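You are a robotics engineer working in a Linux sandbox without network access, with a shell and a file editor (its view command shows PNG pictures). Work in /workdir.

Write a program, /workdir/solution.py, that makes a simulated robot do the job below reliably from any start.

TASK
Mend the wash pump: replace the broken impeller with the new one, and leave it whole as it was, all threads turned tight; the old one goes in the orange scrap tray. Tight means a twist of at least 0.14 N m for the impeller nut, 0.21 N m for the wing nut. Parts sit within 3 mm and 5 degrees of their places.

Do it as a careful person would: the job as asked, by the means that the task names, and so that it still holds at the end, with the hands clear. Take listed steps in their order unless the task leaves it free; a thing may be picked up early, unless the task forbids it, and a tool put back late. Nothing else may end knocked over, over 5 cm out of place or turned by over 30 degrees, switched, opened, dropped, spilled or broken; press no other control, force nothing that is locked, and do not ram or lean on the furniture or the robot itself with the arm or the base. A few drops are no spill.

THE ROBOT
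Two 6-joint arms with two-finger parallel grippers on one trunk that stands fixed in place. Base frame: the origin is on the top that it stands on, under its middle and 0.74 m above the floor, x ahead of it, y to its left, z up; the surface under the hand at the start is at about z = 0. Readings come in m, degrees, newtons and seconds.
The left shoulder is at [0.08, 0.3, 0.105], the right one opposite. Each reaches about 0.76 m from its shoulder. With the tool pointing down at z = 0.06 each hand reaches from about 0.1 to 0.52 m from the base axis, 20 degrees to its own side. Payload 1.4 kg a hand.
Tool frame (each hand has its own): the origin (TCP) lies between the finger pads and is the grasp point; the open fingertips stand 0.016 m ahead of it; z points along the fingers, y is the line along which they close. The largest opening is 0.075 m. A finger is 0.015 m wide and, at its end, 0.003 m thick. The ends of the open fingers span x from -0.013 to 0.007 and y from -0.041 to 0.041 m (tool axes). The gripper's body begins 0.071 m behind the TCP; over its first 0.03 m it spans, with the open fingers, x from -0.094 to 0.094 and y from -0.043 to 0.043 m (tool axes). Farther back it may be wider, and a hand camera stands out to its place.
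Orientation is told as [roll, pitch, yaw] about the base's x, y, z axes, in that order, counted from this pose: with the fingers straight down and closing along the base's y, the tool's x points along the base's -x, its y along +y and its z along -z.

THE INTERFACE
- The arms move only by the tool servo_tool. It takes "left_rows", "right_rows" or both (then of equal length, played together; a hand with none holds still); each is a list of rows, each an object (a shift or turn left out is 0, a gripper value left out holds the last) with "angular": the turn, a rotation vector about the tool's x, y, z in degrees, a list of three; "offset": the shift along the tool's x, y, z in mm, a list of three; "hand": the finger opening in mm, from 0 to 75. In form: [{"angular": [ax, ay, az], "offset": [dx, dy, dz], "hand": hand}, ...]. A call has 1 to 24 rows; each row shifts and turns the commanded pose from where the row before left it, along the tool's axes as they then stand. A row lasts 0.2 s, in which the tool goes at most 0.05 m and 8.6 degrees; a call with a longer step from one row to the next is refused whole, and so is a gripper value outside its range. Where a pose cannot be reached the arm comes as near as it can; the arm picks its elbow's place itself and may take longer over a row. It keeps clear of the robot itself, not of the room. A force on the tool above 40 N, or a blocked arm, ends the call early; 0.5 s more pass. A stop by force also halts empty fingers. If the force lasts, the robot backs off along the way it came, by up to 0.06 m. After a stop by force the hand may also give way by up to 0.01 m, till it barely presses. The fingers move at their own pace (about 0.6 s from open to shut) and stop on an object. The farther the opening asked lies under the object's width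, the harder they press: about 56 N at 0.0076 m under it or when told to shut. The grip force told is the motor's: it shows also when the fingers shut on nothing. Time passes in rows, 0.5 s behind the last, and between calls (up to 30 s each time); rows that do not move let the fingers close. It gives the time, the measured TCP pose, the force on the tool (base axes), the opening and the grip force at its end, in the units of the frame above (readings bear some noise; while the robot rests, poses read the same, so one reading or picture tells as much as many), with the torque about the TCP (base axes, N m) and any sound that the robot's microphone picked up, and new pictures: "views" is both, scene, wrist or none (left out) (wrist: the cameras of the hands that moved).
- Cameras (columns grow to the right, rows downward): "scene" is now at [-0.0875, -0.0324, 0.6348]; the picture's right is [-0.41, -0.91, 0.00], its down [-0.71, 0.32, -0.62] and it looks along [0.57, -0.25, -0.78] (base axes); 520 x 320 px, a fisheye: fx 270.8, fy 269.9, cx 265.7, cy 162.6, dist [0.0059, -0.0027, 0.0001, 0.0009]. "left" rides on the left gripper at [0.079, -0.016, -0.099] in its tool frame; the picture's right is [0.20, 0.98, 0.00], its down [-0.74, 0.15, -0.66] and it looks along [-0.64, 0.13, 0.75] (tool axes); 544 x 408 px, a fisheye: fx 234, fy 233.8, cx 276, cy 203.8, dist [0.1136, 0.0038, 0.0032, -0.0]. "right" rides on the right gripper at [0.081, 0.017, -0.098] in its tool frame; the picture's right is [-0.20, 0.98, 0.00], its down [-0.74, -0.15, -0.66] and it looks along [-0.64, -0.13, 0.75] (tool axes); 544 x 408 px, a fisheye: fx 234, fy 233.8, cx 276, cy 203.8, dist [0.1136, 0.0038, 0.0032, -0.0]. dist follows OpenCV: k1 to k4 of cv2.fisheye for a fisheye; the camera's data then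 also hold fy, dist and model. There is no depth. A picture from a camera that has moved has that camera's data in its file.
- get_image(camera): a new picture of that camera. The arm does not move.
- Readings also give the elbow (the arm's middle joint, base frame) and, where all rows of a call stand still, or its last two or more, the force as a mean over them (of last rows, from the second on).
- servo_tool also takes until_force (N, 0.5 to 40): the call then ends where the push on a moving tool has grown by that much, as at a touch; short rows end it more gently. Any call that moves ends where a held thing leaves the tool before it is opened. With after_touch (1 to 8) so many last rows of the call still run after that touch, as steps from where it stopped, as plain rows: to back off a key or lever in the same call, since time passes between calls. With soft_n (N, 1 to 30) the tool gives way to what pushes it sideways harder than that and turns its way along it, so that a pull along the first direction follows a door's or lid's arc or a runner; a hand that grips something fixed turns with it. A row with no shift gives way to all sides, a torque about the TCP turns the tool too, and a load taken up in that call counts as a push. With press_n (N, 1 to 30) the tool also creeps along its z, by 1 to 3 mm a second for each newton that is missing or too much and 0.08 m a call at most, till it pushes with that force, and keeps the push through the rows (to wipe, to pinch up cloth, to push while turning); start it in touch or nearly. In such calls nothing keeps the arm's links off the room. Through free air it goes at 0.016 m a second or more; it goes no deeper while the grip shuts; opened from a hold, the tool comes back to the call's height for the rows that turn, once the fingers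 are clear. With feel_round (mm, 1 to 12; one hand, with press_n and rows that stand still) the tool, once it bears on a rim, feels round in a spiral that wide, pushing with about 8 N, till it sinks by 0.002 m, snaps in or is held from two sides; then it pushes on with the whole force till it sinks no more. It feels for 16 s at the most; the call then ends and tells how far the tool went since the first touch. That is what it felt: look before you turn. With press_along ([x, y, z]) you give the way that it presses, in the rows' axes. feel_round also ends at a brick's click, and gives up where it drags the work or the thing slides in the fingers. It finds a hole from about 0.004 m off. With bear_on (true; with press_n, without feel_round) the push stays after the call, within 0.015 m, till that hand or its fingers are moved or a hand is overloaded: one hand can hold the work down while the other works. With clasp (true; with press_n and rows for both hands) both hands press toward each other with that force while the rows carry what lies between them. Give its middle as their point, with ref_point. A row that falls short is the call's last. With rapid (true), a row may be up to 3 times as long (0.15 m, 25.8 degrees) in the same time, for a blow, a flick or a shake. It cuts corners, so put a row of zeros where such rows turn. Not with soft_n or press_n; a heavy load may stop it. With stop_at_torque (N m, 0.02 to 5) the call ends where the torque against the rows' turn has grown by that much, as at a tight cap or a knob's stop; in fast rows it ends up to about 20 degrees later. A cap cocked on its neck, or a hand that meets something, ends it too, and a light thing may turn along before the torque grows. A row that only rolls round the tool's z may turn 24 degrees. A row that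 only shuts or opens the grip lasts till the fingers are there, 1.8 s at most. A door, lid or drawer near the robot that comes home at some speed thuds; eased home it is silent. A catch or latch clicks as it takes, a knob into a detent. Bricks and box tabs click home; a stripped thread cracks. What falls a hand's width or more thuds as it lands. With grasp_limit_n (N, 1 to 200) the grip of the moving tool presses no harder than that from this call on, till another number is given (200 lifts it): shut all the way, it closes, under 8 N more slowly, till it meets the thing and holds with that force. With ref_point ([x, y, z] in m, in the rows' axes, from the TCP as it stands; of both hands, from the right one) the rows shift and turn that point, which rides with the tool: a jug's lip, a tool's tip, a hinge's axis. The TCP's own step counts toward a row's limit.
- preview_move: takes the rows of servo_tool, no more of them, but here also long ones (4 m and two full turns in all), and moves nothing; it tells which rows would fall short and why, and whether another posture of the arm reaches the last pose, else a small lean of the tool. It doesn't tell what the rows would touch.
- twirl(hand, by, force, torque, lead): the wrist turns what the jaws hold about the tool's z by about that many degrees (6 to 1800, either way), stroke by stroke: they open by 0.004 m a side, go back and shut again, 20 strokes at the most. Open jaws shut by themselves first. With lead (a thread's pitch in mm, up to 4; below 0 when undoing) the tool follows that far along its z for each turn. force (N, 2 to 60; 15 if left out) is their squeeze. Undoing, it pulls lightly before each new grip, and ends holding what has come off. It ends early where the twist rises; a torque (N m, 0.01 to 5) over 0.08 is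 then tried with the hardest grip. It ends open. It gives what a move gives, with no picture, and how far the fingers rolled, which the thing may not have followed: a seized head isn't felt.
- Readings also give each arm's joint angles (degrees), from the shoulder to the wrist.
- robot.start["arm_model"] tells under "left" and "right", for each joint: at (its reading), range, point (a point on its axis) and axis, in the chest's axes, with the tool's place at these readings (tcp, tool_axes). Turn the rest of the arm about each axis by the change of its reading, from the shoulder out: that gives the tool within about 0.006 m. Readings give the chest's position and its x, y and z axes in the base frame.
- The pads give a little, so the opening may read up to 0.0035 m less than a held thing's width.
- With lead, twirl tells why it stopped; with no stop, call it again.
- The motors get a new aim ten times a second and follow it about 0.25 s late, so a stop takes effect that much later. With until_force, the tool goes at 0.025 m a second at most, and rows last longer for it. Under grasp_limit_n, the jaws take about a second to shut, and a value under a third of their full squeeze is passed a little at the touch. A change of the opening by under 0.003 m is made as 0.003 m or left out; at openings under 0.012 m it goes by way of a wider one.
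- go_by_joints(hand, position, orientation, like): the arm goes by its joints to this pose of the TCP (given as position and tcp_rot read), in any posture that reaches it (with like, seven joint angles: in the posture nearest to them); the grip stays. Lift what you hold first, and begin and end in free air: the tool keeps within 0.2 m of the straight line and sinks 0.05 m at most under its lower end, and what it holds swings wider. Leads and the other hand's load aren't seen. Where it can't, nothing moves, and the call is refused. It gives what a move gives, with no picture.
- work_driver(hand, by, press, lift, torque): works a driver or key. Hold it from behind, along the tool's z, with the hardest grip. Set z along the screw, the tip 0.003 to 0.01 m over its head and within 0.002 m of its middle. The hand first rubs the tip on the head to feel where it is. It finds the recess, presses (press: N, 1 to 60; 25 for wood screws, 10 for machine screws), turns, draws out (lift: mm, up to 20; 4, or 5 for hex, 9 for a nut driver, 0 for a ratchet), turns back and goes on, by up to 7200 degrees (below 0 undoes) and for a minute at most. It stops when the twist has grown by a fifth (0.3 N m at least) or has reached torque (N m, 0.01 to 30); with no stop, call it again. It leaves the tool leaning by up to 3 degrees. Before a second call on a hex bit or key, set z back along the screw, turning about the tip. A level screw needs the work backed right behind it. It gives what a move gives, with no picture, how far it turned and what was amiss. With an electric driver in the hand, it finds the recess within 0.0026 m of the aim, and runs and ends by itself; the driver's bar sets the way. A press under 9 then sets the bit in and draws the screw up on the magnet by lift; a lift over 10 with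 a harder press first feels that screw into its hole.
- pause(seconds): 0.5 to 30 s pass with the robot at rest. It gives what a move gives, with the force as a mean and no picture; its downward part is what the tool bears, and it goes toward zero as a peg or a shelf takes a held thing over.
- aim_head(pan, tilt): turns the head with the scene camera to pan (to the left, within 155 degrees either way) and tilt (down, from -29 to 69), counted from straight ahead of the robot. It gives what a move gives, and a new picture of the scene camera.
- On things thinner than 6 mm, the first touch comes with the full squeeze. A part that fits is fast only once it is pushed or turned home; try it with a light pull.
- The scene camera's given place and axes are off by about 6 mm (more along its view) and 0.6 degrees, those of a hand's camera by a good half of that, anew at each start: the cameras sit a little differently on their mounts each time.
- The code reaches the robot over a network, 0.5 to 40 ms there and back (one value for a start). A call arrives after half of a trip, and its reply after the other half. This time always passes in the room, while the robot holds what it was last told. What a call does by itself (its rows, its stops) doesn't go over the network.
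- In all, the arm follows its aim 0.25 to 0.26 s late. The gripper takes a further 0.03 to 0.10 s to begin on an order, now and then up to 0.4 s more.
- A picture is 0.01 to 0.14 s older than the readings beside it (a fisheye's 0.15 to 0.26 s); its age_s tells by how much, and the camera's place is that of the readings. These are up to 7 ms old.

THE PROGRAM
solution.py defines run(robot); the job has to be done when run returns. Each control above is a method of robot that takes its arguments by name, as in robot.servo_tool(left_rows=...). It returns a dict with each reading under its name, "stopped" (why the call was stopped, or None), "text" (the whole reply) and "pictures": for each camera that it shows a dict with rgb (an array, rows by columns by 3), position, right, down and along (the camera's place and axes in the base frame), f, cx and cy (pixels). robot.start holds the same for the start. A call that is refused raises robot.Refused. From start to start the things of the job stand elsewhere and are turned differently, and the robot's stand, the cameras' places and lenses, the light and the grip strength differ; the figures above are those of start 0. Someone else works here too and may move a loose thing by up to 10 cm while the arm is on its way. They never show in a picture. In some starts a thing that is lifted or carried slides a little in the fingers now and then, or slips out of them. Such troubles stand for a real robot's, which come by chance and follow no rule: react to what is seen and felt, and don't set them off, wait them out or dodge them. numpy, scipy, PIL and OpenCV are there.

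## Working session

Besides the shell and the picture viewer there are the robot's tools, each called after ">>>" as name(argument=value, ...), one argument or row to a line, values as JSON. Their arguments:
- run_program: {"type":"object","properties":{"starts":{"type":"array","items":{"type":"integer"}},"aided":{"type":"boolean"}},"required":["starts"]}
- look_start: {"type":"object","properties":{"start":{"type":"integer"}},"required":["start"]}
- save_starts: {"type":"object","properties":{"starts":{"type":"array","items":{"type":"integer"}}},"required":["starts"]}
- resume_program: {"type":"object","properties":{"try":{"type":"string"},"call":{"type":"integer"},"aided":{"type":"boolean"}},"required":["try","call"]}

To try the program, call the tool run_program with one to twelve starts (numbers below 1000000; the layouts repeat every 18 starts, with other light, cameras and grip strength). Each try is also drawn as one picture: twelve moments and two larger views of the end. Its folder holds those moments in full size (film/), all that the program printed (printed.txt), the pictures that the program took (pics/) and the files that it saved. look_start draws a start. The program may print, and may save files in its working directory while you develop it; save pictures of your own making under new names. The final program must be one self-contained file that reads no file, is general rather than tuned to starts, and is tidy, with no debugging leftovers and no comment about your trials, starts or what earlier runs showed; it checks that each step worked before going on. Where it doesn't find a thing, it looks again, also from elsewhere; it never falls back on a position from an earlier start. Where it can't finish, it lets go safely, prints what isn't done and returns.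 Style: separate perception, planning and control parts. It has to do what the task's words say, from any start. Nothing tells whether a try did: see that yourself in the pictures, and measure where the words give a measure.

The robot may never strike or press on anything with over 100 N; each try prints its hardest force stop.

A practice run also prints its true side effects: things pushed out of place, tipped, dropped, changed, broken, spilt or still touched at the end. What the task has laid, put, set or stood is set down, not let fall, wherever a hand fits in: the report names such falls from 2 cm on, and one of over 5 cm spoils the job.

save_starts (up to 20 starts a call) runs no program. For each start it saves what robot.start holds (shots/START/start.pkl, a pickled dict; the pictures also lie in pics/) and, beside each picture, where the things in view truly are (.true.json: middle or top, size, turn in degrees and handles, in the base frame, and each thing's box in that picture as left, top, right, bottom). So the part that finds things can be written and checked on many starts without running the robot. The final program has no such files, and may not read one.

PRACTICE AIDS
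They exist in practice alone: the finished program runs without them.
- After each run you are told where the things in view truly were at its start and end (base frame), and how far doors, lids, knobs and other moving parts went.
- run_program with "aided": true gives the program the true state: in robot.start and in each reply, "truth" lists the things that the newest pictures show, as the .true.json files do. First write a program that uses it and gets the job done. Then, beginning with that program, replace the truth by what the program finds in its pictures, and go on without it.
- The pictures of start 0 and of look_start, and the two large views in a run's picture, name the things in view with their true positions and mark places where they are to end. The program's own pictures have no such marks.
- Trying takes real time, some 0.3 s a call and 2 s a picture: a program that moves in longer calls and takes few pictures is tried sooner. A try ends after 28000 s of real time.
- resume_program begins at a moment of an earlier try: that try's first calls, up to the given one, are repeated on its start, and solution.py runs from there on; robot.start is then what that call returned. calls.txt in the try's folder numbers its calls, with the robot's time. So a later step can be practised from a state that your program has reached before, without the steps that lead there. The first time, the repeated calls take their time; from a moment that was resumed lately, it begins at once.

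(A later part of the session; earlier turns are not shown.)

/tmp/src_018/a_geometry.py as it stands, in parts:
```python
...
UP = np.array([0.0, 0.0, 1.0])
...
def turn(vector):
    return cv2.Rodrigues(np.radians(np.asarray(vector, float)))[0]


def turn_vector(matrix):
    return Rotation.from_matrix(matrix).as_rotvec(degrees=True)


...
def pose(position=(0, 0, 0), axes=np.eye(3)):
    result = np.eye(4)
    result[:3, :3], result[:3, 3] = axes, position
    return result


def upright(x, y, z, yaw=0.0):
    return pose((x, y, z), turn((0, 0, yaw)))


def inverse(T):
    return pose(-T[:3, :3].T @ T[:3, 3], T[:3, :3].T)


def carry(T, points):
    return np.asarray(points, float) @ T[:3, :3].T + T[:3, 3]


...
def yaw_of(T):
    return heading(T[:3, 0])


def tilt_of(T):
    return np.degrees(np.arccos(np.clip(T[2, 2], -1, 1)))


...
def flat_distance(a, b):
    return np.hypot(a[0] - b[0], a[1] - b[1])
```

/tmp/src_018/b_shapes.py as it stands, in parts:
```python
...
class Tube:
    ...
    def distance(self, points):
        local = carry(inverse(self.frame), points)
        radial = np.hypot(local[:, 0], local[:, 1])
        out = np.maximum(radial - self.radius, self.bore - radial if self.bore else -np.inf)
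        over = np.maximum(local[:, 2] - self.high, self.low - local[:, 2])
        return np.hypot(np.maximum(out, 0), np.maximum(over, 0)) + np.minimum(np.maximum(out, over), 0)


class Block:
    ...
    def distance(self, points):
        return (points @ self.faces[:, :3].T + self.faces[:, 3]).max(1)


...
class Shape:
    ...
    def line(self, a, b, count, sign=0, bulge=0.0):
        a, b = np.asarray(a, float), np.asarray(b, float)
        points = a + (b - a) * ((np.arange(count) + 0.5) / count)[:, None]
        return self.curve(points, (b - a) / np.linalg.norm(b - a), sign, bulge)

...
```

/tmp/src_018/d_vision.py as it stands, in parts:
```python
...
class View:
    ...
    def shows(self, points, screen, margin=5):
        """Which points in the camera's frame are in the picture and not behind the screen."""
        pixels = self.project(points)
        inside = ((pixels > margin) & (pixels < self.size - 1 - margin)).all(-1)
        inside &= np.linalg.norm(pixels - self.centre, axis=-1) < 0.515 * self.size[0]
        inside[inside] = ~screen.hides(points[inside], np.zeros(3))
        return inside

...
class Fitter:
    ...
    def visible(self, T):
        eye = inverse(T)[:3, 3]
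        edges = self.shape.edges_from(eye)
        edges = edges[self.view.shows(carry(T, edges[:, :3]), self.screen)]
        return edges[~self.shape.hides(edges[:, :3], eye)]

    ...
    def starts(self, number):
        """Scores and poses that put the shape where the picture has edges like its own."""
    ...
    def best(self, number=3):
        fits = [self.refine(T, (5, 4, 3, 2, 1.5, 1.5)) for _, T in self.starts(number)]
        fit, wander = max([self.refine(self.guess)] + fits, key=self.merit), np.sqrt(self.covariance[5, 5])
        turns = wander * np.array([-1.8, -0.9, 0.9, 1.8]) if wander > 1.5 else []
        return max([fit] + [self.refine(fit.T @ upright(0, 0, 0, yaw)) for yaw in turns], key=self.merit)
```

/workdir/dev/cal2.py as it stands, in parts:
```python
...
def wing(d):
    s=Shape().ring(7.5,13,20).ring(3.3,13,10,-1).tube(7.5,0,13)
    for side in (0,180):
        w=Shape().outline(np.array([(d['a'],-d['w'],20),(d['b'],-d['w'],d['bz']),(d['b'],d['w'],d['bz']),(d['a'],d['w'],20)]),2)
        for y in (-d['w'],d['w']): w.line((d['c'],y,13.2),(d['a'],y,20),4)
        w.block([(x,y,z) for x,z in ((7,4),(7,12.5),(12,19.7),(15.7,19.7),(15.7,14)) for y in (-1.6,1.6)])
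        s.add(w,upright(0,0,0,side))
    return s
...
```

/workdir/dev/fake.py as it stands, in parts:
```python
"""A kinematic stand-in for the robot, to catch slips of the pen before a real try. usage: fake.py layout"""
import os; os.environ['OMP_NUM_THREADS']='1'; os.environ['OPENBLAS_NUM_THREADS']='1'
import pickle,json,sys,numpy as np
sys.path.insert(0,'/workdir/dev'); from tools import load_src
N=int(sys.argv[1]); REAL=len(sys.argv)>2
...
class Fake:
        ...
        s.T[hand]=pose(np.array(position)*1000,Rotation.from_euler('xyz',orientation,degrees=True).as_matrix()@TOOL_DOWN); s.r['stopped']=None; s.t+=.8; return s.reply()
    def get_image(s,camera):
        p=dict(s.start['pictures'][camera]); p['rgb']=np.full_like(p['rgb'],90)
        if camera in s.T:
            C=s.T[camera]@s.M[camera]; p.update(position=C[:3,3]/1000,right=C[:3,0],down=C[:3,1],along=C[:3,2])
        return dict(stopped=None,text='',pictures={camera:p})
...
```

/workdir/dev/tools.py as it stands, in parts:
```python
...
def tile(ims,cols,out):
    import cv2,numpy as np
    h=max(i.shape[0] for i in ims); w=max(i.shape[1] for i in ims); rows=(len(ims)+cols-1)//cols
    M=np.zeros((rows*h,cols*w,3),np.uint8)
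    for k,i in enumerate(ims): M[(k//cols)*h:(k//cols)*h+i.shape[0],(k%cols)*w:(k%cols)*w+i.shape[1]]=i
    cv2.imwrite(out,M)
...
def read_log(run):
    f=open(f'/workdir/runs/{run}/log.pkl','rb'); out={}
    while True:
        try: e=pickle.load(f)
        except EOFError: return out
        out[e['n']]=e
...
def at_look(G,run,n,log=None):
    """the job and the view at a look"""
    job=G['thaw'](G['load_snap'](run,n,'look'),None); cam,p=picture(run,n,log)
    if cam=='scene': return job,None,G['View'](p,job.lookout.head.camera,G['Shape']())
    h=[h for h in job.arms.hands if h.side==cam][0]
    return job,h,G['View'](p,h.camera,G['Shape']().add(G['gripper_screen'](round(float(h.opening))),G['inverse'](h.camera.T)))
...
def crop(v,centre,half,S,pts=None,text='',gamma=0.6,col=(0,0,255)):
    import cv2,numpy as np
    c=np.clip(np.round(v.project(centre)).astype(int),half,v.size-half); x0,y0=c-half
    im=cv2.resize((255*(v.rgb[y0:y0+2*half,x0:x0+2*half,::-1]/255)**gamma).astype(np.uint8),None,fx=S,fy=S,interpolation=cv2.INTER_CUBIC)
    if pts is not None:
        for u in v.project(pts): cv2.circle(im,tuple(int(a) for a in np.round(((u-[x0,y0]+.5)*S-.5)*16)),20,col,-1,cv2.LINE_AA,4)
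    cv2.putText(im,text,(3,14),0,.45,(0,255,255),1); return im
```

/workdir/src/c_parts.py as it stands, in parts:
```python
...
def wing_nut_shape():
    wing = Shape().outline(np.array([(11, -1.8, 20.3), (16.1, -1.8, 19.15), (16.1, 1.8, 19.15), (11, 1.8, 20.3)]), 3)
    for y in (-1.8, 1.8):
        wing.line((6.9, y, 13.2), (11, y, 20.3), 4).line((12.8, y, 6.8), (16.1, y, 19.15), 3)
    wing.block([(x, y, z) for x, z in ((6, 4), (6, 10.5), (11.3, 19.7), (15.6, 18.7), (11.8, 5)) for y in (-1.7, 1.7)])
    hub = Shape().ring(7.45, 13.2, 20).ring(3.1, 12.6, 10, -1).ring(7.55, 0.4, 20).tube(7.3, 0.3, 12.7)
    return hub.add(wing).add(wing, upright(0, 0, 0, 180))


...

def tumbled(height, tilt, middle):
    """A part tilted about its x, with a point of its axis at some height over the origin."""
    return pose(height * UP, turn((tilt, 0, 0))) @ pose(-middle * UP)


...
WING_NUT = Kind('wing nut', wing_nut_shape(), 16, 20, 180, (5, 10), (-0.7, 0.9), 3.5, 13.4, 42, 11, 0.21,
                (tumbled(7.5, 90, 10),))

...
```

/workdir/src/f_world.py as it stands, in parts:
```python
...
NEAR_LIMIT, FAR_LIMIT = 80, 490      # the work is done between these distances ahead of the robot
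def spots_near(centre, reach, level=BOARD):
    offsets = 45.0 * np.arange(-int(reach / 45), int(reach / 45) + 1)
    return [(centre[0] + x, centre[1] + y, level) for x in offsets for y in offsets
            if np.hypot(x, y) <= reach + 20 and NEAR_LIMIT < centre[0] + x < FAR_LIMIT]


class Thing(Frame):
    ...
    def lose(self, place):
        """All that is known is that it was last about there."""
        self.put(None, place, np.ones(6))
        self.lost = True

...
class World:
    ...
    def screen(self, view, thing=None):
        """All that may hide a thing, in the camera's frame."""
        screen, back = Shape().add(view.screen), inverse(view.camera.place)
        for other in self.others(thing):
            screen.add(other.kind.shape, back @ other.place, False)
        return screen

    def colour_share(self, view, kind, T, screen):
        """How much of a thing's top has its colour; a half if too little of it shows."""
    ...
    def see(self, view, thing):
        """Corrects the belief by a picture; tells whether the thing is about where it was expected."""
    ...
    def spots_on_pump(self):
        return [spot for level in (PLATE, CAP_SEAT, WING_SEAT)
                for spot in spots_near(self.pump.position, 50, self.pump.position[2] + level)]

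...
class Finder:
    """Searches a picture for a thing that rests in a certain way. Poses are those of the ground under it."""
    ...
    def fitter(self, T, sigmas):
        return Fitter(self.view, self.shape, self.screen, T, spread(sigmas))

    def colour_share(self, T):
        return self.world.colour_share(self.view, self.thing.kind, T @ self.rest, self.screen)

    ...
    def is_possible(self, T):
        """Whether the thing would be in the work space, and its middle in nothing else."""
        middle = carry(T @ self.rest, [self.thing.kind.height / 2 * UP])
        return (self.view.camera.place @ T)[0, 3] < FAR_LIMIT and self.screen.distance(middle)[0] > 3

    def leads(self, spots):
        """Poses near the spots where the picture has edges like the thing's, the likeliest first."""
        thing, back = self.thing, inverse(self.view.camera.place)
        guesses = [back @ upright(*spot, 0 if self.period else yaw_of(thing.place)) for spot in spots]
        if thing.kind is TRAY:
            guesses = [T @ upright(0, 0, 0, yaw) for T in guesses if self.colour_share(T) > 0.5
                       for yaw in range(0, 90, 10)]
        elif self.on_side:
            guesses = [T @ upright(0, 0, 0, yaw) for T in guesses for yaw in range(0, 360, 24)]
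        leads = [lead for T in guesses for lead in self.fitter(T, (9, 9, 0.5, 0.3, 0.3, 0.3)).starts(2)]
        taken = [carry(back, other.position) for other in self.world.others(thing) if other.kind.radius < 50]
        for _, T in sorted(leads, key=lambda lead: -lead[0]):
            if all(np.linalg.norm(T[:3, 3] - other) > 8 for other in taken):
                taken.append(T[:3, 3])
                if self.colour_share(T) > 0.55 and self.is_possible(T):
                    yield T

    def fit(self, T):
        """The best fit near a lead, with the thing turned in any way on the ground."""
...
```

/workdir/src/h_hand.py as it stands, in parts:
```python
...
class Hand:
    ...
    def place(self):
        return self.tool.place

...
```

View /workdir/v/pics.png

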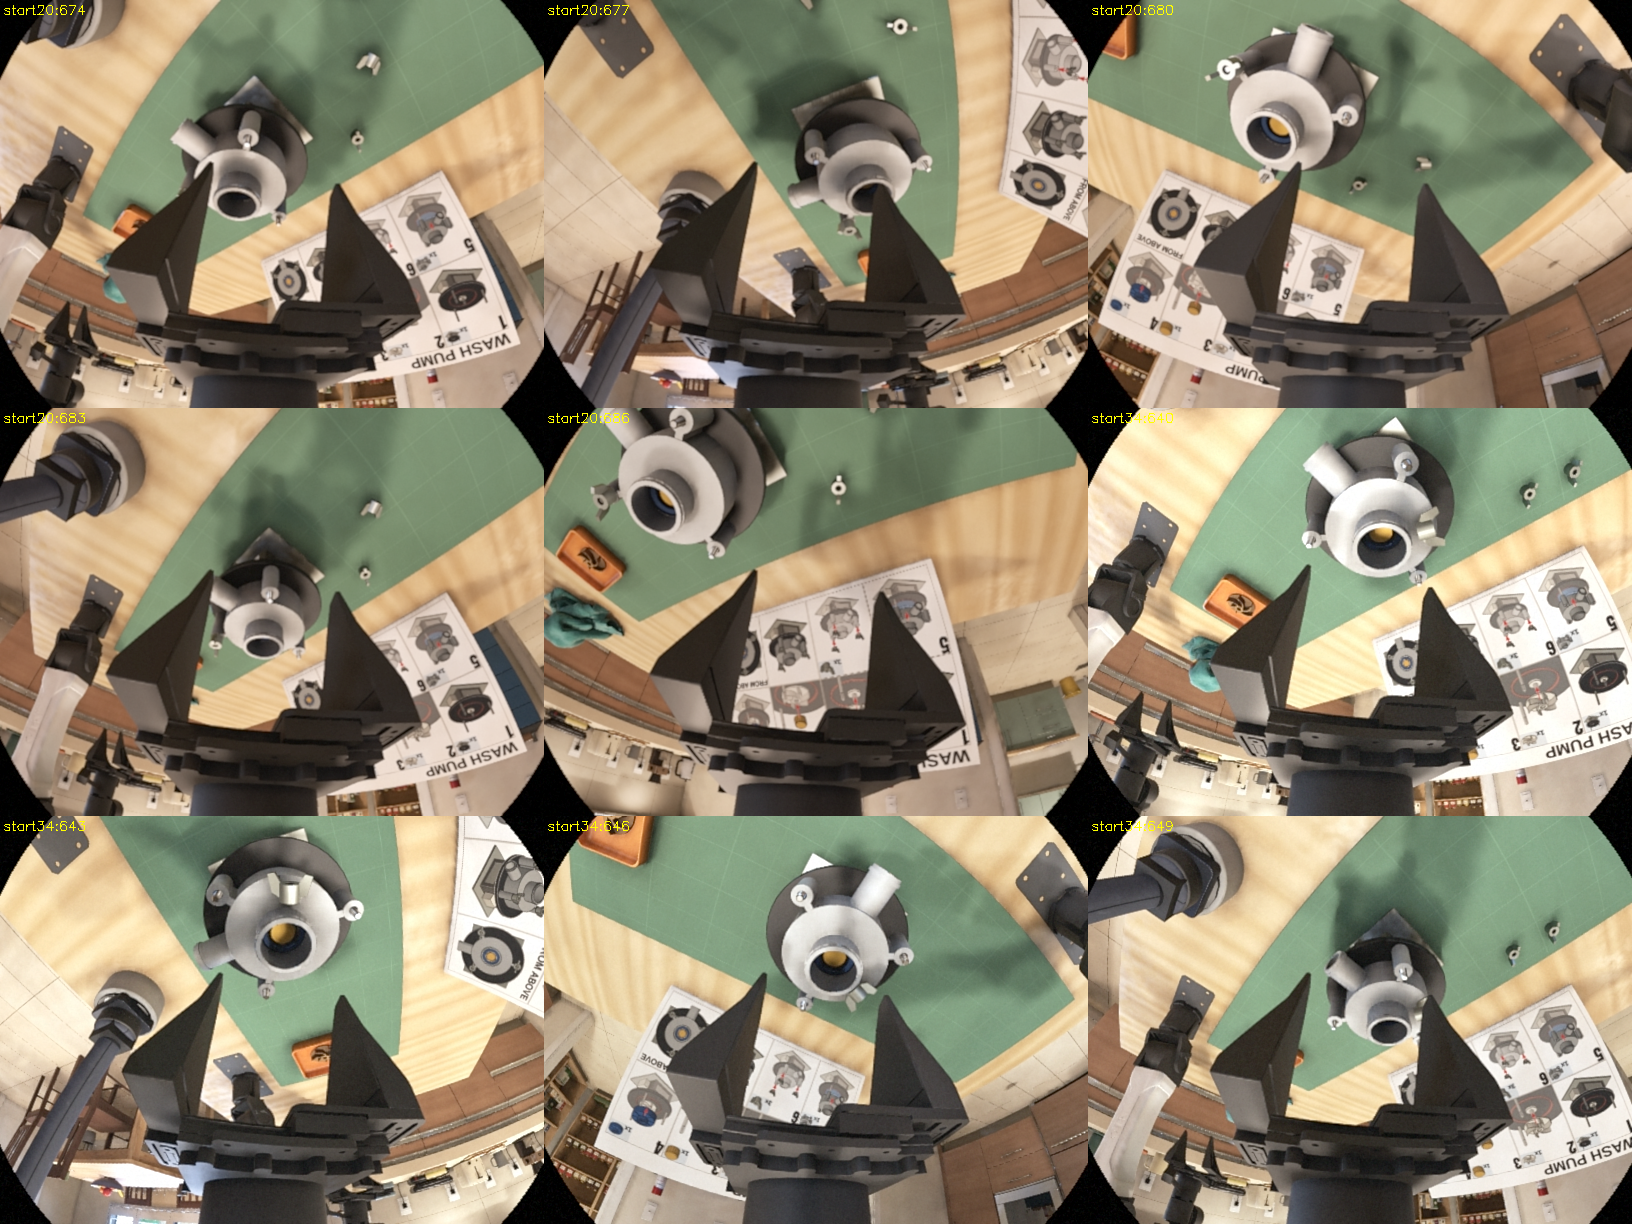

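```bash
cd /workdir && cat > /tmp/e1.py <<'EOF'
import sys; sys.path.insert(0,'/tmp'); from ed import sub
f='/workdir/src/f_world.py'
sub(f,'''        """Whether the thing would be in the work space, and its middle in nothing else."""
        middle = carry(T @ self.rest, [self.thing.kind.height / 2 * UP])
        return (self.view.camera.place @ T)[0, 3] < FAR_LIMIT and self.screen.distance(middle)[0] > 3
''','''        """Whether the thing would be in the work space, in nothing else, and enough in sight to be told."""
        kind = self.thing.kind
        middle = carry(T @ self.rest, [kind.height / 2 * UP])
        in_sight = self.view.shows(carry(T, self.shape.edges[:, :3]), self.screen).mean()
        return (NEAR_LIMIT < (self.view.camera.place @ T)[0, 3] < FAR_LIMIT and self.screen.distance(middle)[0] > 3
                and in_sight > (0.85 if kind.radius < 20 else 0.5))
''')
EOF
python3 /tmp/e1.py
cat > /tmp/ts.py <<'EOF'
import os; os.environ['OMP_NUM_THREADS']='1'
import sys,re,time; sys.path.insert(0,'/workdir/dev'); from tools import *
G=env(); globals().update(G)
run,attr=sys.argv[1].replace('s','_start'),sys.argv[2]; lo,hi=map(int,sys.argv[3:5]); log=read_log(run); ims=[]
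for n in [k for k in log if lo<=k<=hi and log[k]['name']=='get_image'][:int(os.environ.get('N',8))]:
    job,h,v=at_look(G,run,n,log); w=job.world; c=eval('w.'+attr); p=c.position; c.lose(c.place)
    on=flat_distance(h.place[:3,3],w.pump.position)<170 and w.see(v,w.pump)
    for pool,spots in (('board',spots_near(h.place[:3,3],180)),('pump',w.spots_on_pump() if on else [])):
      t0=time.time(); out=[]; best=None
      for rest in (np.eye(4),)+c.kind.tumbles:
        f=Finder(w,v,c,rest); fits=sorted([f.fit(T) for T in islice(f.leads(spots),8)],key=lambda x:-x.support); seen=[]
        for x in fits[:8]:
            P=v.camera.place@x.T
            if len(seen)<2 and all(np.linalg.norm(P[:3,3]-s)>12 for s in seen) and x.support>0.4:
                seen.append(P[:3,3]); ok=x.count>0.3*len(f.shape.edges) and f.colour_share(x.T)>.75 and f.is_possible(x.T)
                out.append(f"{'U' if rest[2,2]>.5 else 'S' if f.on_side else 'D'}{'' if ok else '(x)'} {x.support:.2f} n{x.count} {P[:3,3].round()} y{yaw_of(P):.0f} t{tilt_of(P):.0f}")
                if ok and (best is None or x.support>best[0].support): best=(x,f)
      print(n,pool,f'{time.time()-t0:.0f}s',' | '.join(out).replace('. ',' ').replace('.]',']'),flush=True)
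      if best: x,f=best; ims.append(crop(v,carry(x.T,(0,0,7)),30,4,carry(x.T,f.fitter(x.T,np.ones(6)).visible(x.T)[:,:3]),f'{n} {pool} {x.support:.2f}'))
if ims: tile(ims,6,f'/workdir/v/ts_{sys.argv[1]}.png')
EOF
(python3 /tmp/ts.py 019s20 'nuts[1]' 672 700 > /tmp/o1.txt &  python3 /tmp/ts.py 019s34 'nuts[2]' 638 700 > /tmp/o2.txt; wait); cat /tmp/o1.txt /tmp/o2.txt
```

```text
674 board 5s U 0.53 n87 [266 168   4] y165 t10 | U(x) 0.49 n54 [301  57   6] y102 t4 | S 0.57 n74 [277 173   8] y33 t11 | S 0.44 n74 [205  49   9] y-96 t2
674 pump 4s U 0.50 n87 [214  60 121] y145 t2 | U(x) 0.47 n63 [297   6 107] y4 t24 | S 0.53 n66 [248  78 110] y-39 t3 | S 0.50 n77 [200  62 104] y67 t16
677 board 6s S(x) 0.55 n49 [302  60   6] y-79 t9 | S 0.47 n73 [210  55   9] y49 t7
677 pump 4s U 0.52 n91 [226  62 121] y81 t4 | U 0.43 n90 [227  66  98] y94 t6 | S 0.53 n66 [205  29  83] y-107 t12 | S 0.51 n71 [222  60 113] y59 t9
680 board 5s U 0.47 n88 [268 169   4] y-6 t8 | S 0.50 n70 [267 173   9] y121 t5 | S(x) 0.43 n73 [277 165   7] y-97 t22
680 pump 4s U(x) 0.49 n62 [188  10  86] y-2 t11 | U 0.47 n90 [205  47 112] y3 t10 | S(x) 0.56 n55 [198  16  93] y2 t16 | S 0.55 n81 [215  53 106] y-167 t10
683 board 5s U 0.48 n88 [266 172   6] y36 t8 | U(x) 0.44 n58 [279  61  10] y92 t2 | S 0.61 n65 [272 169   6] y28 t19 | S(x) 0.49 n51 [206  46   7] y118 t4
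683 pump 4s U 0.50 n90 [207  68 111] y137 t10 | U 0.50 n87 [214  58 114] y154 t10 | S 0.49 n72 [259  62  72] y-38 t27 | S 0.49 n65 [221  76 121] y47 t6
686 board 5s U(x) 0.48 n90 [492  88  10] y-4 t6 | S(x) 0.53 n52 [309  52   8] y-37 t8 | S 0.43 n74 [297  62   8] y-18 t7
686 pump 3s U 0.54 n87 [314   9 111] y95 t10 | S 0.53 n66 [298  49 109] y-68 t4 | S 0.51 n64 [302  39  97] y116 t8
691 board 5s U(x) 0.45 n87 [217 -66   5] y179 t6 | S(x) 0.59 n35 [274 -59   8] y-157 t11 | S 0.44 n73 [113  54  10] y91 t10
691 pump 4s U(x) 0.51 n71 [295 -19 106] y57 t20 | U 0.44 n87 [195 -46  76] y32 t9 | S 0.53 n73 [205 -78 122] y49 t5 | S 0.50 n65 [219  21 111] y-130 t5
694 board 5s U(x) 0.44 n60 [268 -62   8] y123 t5 | U 0.42 n90 [481 -16   6] y148 t4 | S 0.46 n64 [483 -25   7] y91 t4 | S 0.44 n61 [482 -10   8] y91 t7
694 pump 4s U 0.56 n83 [313  -4 105] y74 t11 | U 0.49 n87 [313 -14 115] y48 t9 | S 0.56 n61 [304 -39 102] y75 t6 | S 0.52 n74 [315 -19  73] y77 t11
697 board 5s 
697 pump 4s U(x) 0.48 n62 [226 -65  91] y79 t6 | U 0.47 n83 [310 -11 111] y-2 t8 | S 0.52 n60 [303 -35  96] y73 t7 | S 0.50 n52 [209 -29 108] y-97 t12
640 board 5s 
640 pump 4s U 0.50 n83 [230   9 107] y9 t15 | U 0.41 n81 [197  62 100] y1 t15 | S(x) 0.57 n68 [212  18  90] y-46 t11 | S 0.54 n77 [194  74 101] y122 t14
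643 board 6s S(x) 0.42 n53 [102 211  10] y-106 t12
643 pump 4s U 0.48 n88 [312  59 119] y117 t10 | U(x) 0.47 n67 [274  83 105] y63 t12 | S 0.62 n70 [231 101 108] y-139 t8 | S 0.55 n68 [298  70 106] y121 t4
646 board 5s S 0.53 n53 [349 133   6] y-174 t8
646 pump 4s U(x) 0.52 n78 [279  81 107] y150 t39 | U 0.49 n86 [233  93 112] y6 t17 | S 0.75 n65 [280  86 109] y161 t21 | S 0.53 n58 [255  83 112] y-165 t4
649 board 5s U(x) 0.57 n86 [215 113   7] y-2 t8 | S 0.43 n68 [115  -3   5] y90 t18 | S 0.40 n70 [115 -72   7] y91 t3
649 pump 4s U 0.53 n87 [219  13 113] y142 t13 | U 0.50 n87 [213 107 119] y169 t3 | S 0.62 n60 [207  25  91] y-44 t9 | S 0.53 n57 [255 113 105] y153 t7
652 board 5s S 0.47 n64 [482  56   7] y66 t23 | S 0.44 n61 [487 245   8] y118 t27
652 pump 3s U 0.54 n90 [312  60 118] y125 t3 | U 0.49 n87 [229  17 117] y48 t2 | S(x) 0.54 n9 [278  76 102] y61 t11 | S 0.51 n65 [301  91  89] y-54 t4
657 board 6s S 0.41 n68 [115  42   7] y90 t9 | S 0.40 n90 [212  -9   8] y-2 t5
657 pump 3s U 0.40 n90 [206 -27  73] y-1 t13 | S 0.55 n69 [208 -36 115] y58 t6 | S 0.53 n63 [209 -32  80] y61 t18
660 board 5s U(x) 0.45 n57 [243  -9   7] y68 t1 | U 0.42 n85 [488 -44   8] y12 t6 | S(x) 0.49 n57 [491 -50   6] y68 t18 | S 0.46 n54 [478 -22   6] y70 t16
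660 pump 3s U 0.47 n86 [310  27 112] y76 t5 | S 0.43 n80 [252 -34  73] y-19 t17 | S 0.42 n72 [307   6 110] y-99 t9
665 board 5s U(x) 0.46 n70 [303 112   4] y99 t1 | S 0.43 n66 [208 105   7] y-93 t10
665 pump 0s 
```

```bash
cd /workdir && cat > /tmp/tz.py <<'EOF'
import os; os.environ['OMP_NUM_THREADS']='1'
import sys,re,time; sys.path.insert(0,'/workdir/dev'); from tools import *
G=env(); globals().update(G); ims=[]
for run,attr,p,ns in (('019_start20','nuts[1]',(273,171,8),(674,680,683)),('019_start34','nuts[2]',(278,86,110),(640,643,646))):
  log=read_log(run)
  for n in ns:
    job,h,v=at_look(G,run,n,log); w=job.world; c=eval('w.'+attr); c.lose(c.place); w.see(v,w.pump)
    f=Finder(w,v,c,c.kind.tumbles[0]); back=inverse(v.camera.place); fits=[]
    for yaw in range(0,360,20):
        for _,T in f.fitter(back@upright(*p,yaw),(3,3,.5,.3,.3,.3)).starts(2): fits.append(f.fit(T))
    x=max(fits,key=lambda x:x.support); P=v.camera.place@x.T
    print(n,x.support,x.count,P[:3,3],yaw_of(P),turn_vector(upright(0,0,0,-yaw_of(P))[:3,:3]@P[:3,:3]))
    ims.append(crop(v,carry(x.T,(0,0,7)),26,8,None,f'{n}'))
    ims.append(crop(v,carry(x.T,(0,0,7)),26,8,carry(x.T,f.fitter(x.T,np.ones(6)).visible(x.T)[:,:3]),f'{n} {x.support:.2f}'))
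tile(ims,4,'/workdir/v/a.png')
for r in ('019_start20','019_start34'):
    log=read_log(r); ts=[t for k in sorted(log) for t in log[k]['r'].get('truth',[]) if t['name']=='wing nut' and t.get('tilt',0)>30]; print(ts[-1])
EOF
python3 /tmp/tz.py
```

```text
674 0.6227642869142451 63 [270.74 170.12   7.66] 32.25010578837051 [-0.29 15.61  0.04]
680 0.5768729781205854 70 [272.32 173.61   4.96] 32.77772981166964 [ 6.07 14.6  -0.78]
683 0.6708819997531358 61 [270.36 168.87   9.16] 26.508508093935063 [-4.95 19.42  0.85]
640 0.7044043883740434 67 [275.43  86.01 115.01] 162.98024802385407 [ 0.08 13.06 -0.01]
643 0.7451964423346004 76 [276.24  84.4  107.46] 157.61164131457832 [ 4.95  1.29 -0.06]
646 0.7531180969390392 61 [279.04  85.2  109.6 ] 162.58094523755003 [ 1.72 16.62 -0.25]
{'name': 'wing nut', 'centre': [0.275, 0.172, 0.015], 'size': [0.032, 0.015, 0.02], 'yaw': -151.0, 'tilt': 90, 'foot_top_z': [0.003, 0.028]}
{'name': 'wing nut', 'centre': [0.276, 0.086, 0.117], 'size': [0.032, 0.015, 0.02], 'yaw': -20.0, 'tilt': 90, 'foot_top_z': [0.104, 0.13]}
```

View /workdir/v/a.png

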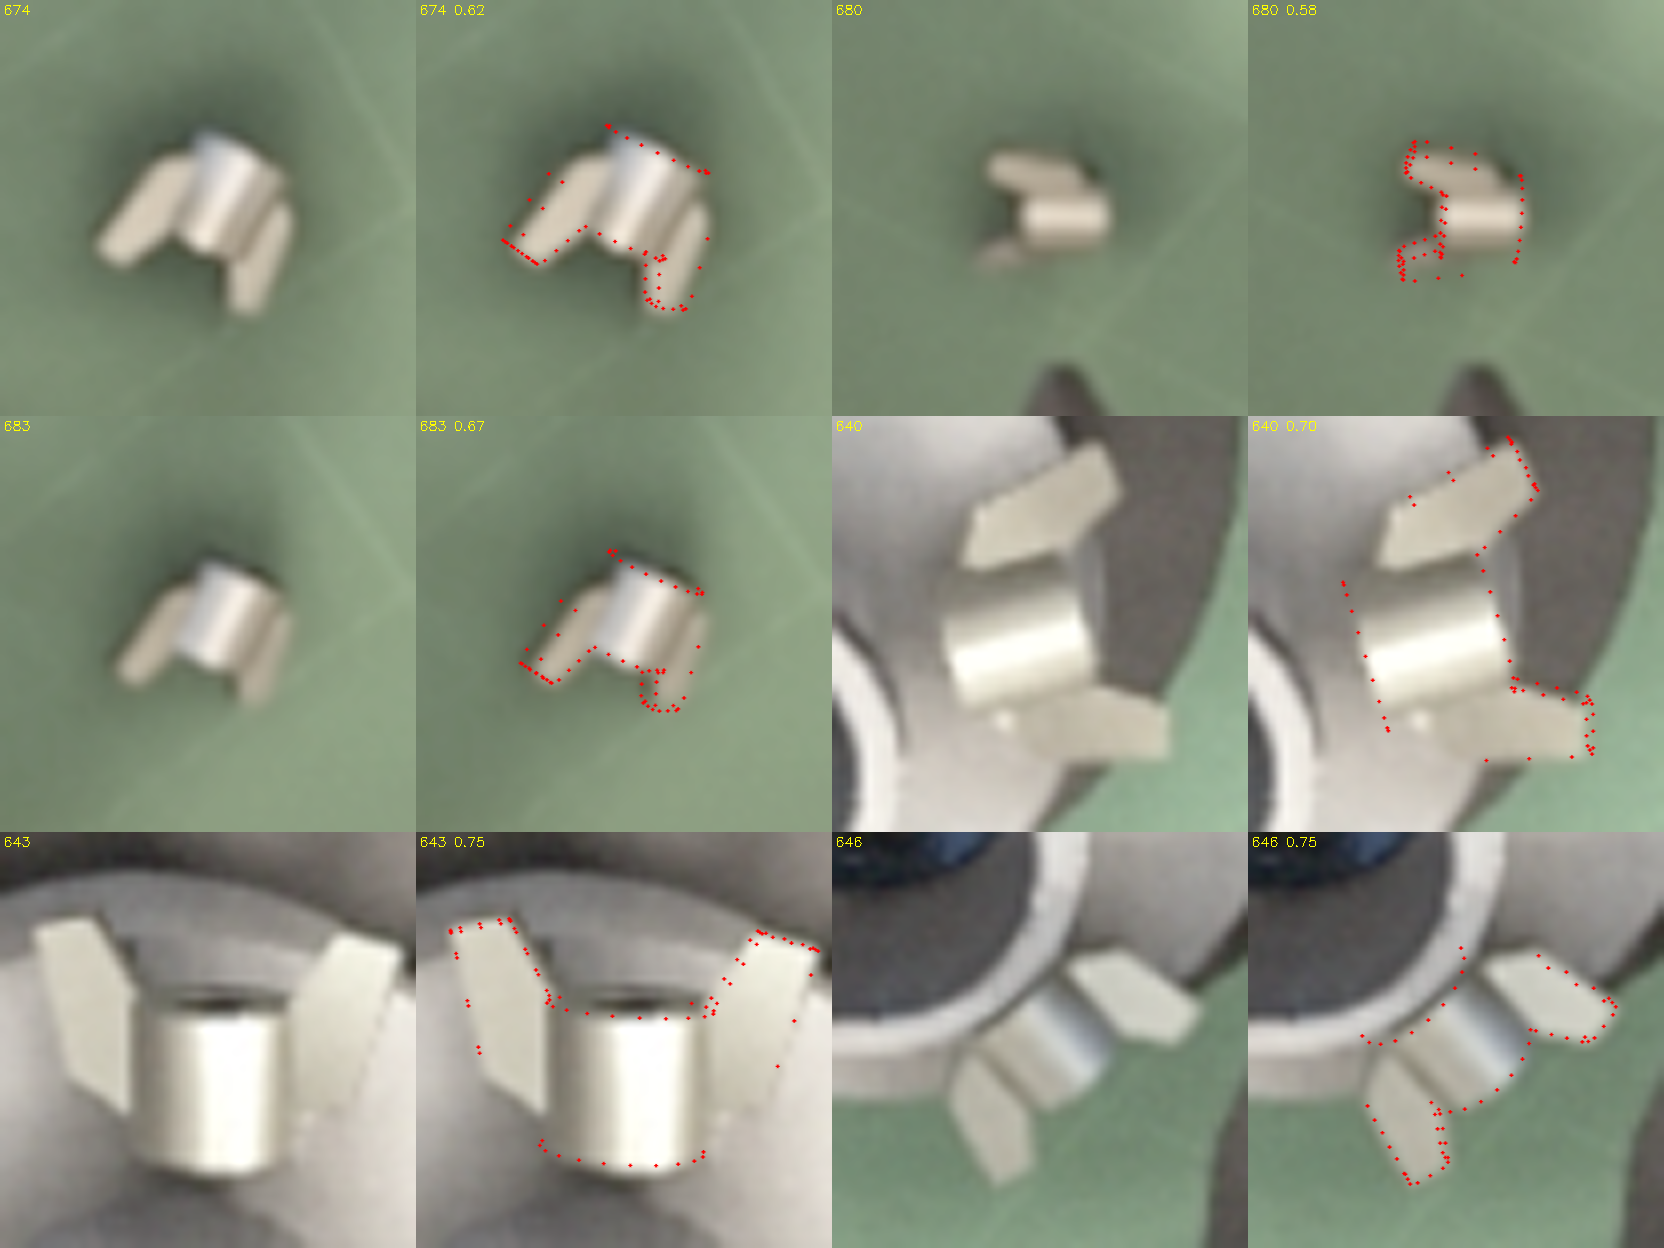

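```bash
cd /workdir && cat /tmp/sup.py; cat > /tmp/e2.py <<'EOF'
import sys; sys.path.insert(0,'/tmp'); from ed import sub
f='/workdir/src/c_parts.py'
sub(f,'''        wing.line((6.9, y, 13.2), (11, y, 20.3), 4).line((12.8, y, 6.8), (16.1, y, 19.15), 3)
''','''        wing.line((6.9, y, 13.2), (11, y, 20.3), 4).line((12.8, y, 6.8), (16.1, y, 19.15), 5)
        wing.line((7.5, y, 3.6), (12.8, y, 6.8), 3)
''')
sub(f,'''def tumbled(height, tilt, middle):
    """A part tilted about its x, with a point of its axis at some height over the origin."""
    return pose(height * UP, turn((tilt, 0, 0))) @ pose(-middle * UP)
''','''def tumbled(height, tilt, middle, roll=0.0):
    """A part rolled about its axis and tilted, with a point of its axis at some height over the origin."""
    return pose(height * UP, turn((tilt, 0, 0))) @ upright(0, 0, -middle, roll)
''')
sub(f,'''(tumbled(7.5, 90, 10),))''','''(tumbled(7.5, 90, 10, -15), tumbled(7.5, 90, 10, 15)))''')
f='/workdir/src/f_world.py'
sub(f,'''for yaw in range(0, 360, 24)]''','''for yaw in range(0, 360, 15)]''')
EOF
python3 /tmp/e2.py; (N=5 python3 /tmp/ts.py 019s20 'nuts[1]' 672 700 > /tmp/o1.txt &  N=5 python3 /tmp/ts.py 019s34 'nuts[2]' 638 700 > /tmp/o2.txt; wait); cat /tmp/o1.txt /tmp/o2.txt | sed 's/| [US](x)[^|]*//g' | cut -c1-260
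```

```text
import re,glob,sys,numpy as np,collections
np.set_printoptions(precision=2,suppress=True,linewidth=200)
D=collections.defaultdict(list)
for run in sorted(sum([glob.glob('runs/'+p+'_*') for p in sys.argv[1:]],[])):
    if run.endswith(('014_start32','017_start50')): continue
    L=open(run+'/trace.txt').read().split('\n')
    for i,l in enumerate(L):
        m=re.match(r'\s+see@(\d+) (.*?) (ok|NO) (\S+) n(\d+) d\[(.*?)\] / (\S+) n\d+ d\[(.*?)\] col (\S+)',l)
        if m:
            where='held' if 'inhand' in L[i+1] else 'pump' if 'offseat' in L[i+1].split('|')[0] else 'free'
            D[m[2],where].append((max(float(m[4]),float(m[7])),float(m[9]),int(m[5])))
for k in sorted(D):
    a=np.array(D[k]); print(k,len(a),'support',np.percentile(a[:,0],[0,5,25,50]),'col',np.percentile(a[:,1],[0,5,25]),'n',np.percentile(a[:,2],[0,50]))
674 board 13s U 0.51 n100 [265 169   6] y156 t14 | S 0.62 n76 [270 170  12] y30 t5 | S 0.50 n93 [275 173  11] y36 t6 | S 0.41 n79 [305  63   6] y-21 t4
674 pump 9s U 0.48 n99 [214  60 122] y144 t2 | U 0.44 n102 [203  59  87] y123 t7 | S 0.46 n92 [214  60  87] y57 t16 | S 0.43 n87 [209  71  75] y23 t8 | S 0.48 n87 [206  82  77] y14 t20 | S 0.41 n92 [263  59  79] y-83 t3
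677 board 14s U(x) 0.41 n99 [297  61  10] y-0 t15 
677 pump 10s U 0.51 n99 [227  63 122] y50 t2 | U 0.46 n101 [315   6 107] y102 t11 | S 0.44 n78 [212  37 108] y-107 t12 | S 0.43 n79 [311  23 106] y-77 t23 | S 0.50 n86 [217  54 120] y124 t13 | S 0.50 n77 [224  62 113] y57 t14
680 board 14s U 0.45 n101 [267 169   5] y-6 t9 | S 0.52 n83 [271 171   5] y35 t9 | S 0.48 n88 [266 172  11] y130 t2 | S 0.45 n82 [277 169   5] y-103 t15
680 pump 9s U(x) 0.52 n82 [189  10  89] y3 t12 | S 0.43 n76 [209 -25 121] y-44 t15 | S 0.49 n83 [204  55  72] y-0 t3
683 board 12s U 0.44 n102 [266 172   5] y44 t8 | U 0.43 n100 [215  62   9] y3 t2 | S 0.65 n79 [269 171  13] y33 t5 | S 0.40 n85 [210  50   9] y80 t4 | S 0.50 n82 [268 170   8] y38 t7
683 pump 10s U(x) 0.49 n85 [293   6 108] y175 t11 | U 0.44 n100 [213  61 116] y166 t5 | S 0.57 n79 [187  26 111] y-178 t38 | S 0.42 n89 [198  70  78] y104 t14 | S 0.54 n94 [258  67  78] y-37 t11 | S 0.53 n77 [267  60  69] y-38 t11
686 board 16s U(x) 0.47 n100 [491  88  10] y-4 t5
686 pump 11s U 0.49 n99 [314   9 111] y95 t10 | S 0.43 n85 [303  38  93] y116 t3 | S 0.40 n95 [309  25 100] y97 t14 | S 0.43 n80 [305  33  97] y-86 t9 | S 0.42 n82 [294  55 123] y119 t3
640 board 13s S 0.43 n71 [477 105  10] y115 t7
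640 pump 9s U(x) 0.60 n55 [197  58  79] y1 t15 | U 0.42 n96 [207  66  93] y3 t12 | S 0.50 n93 [193  75 100] y120 t8 | S 0.51 n69 [281  75 112] y149 t3 | S 0.48 n92 [208 102 109] y-2 t4
643 board 13s S(x) 0.46 n65 [100 210   8] y-103 t2 
643 pump 9s U(x) 0.50 n73 [274  84 106] y63 t13 | U 0.40 n98 [271 102 113] y-1 t15 | S 0.55 n77 [232 103 110] y-140 t8 | S 0.55 n93 [275  89 117] y154 t4 | S 0.73 n88 [278  84 107] y159 t17 
646 board 14s S(x) 0.51 n49 [356 129   7] y70 t2
646 pump 9s U 0.53 n93 [276  80 111] y-9 t34 | U 0.42 n100 [232  95 112] y4 t19 | S 0.78 n83 [277  87 111] y164 t13 | S 0.50 n74 [256  84 111] y-163 t13 
649 board 12s U(x) 0.60 n98 [216 112   7] y-2 t9 
649 pump 10s U 0.48 n99 [212 107 120] y169 t2 | U 0.47 n98 [218  12 113] y95 t13 | S 0.54 n68 [211  22  95] y-39 t9 | S 0.52 n74 [199  39 106] y-51 t9 | S 0.58 n68 [205  28  92] y-43 t7 | S 0.47 n88 [189  63 115] y5 t8
652 board 16s S 0.50 n73 [489  60   9] y44 t2 
652 pump 10s U 0.48 n99 [312  61 118] y110 t2 | U 0.45 n101 [227  15 116] y100 t9 | S 0.75 n93 [275  86 112] y157 t8 | S 0.74 n94 [278  85 112] y160 t23 | S 0.45 n94 [266  97 117] y-51 t2
```

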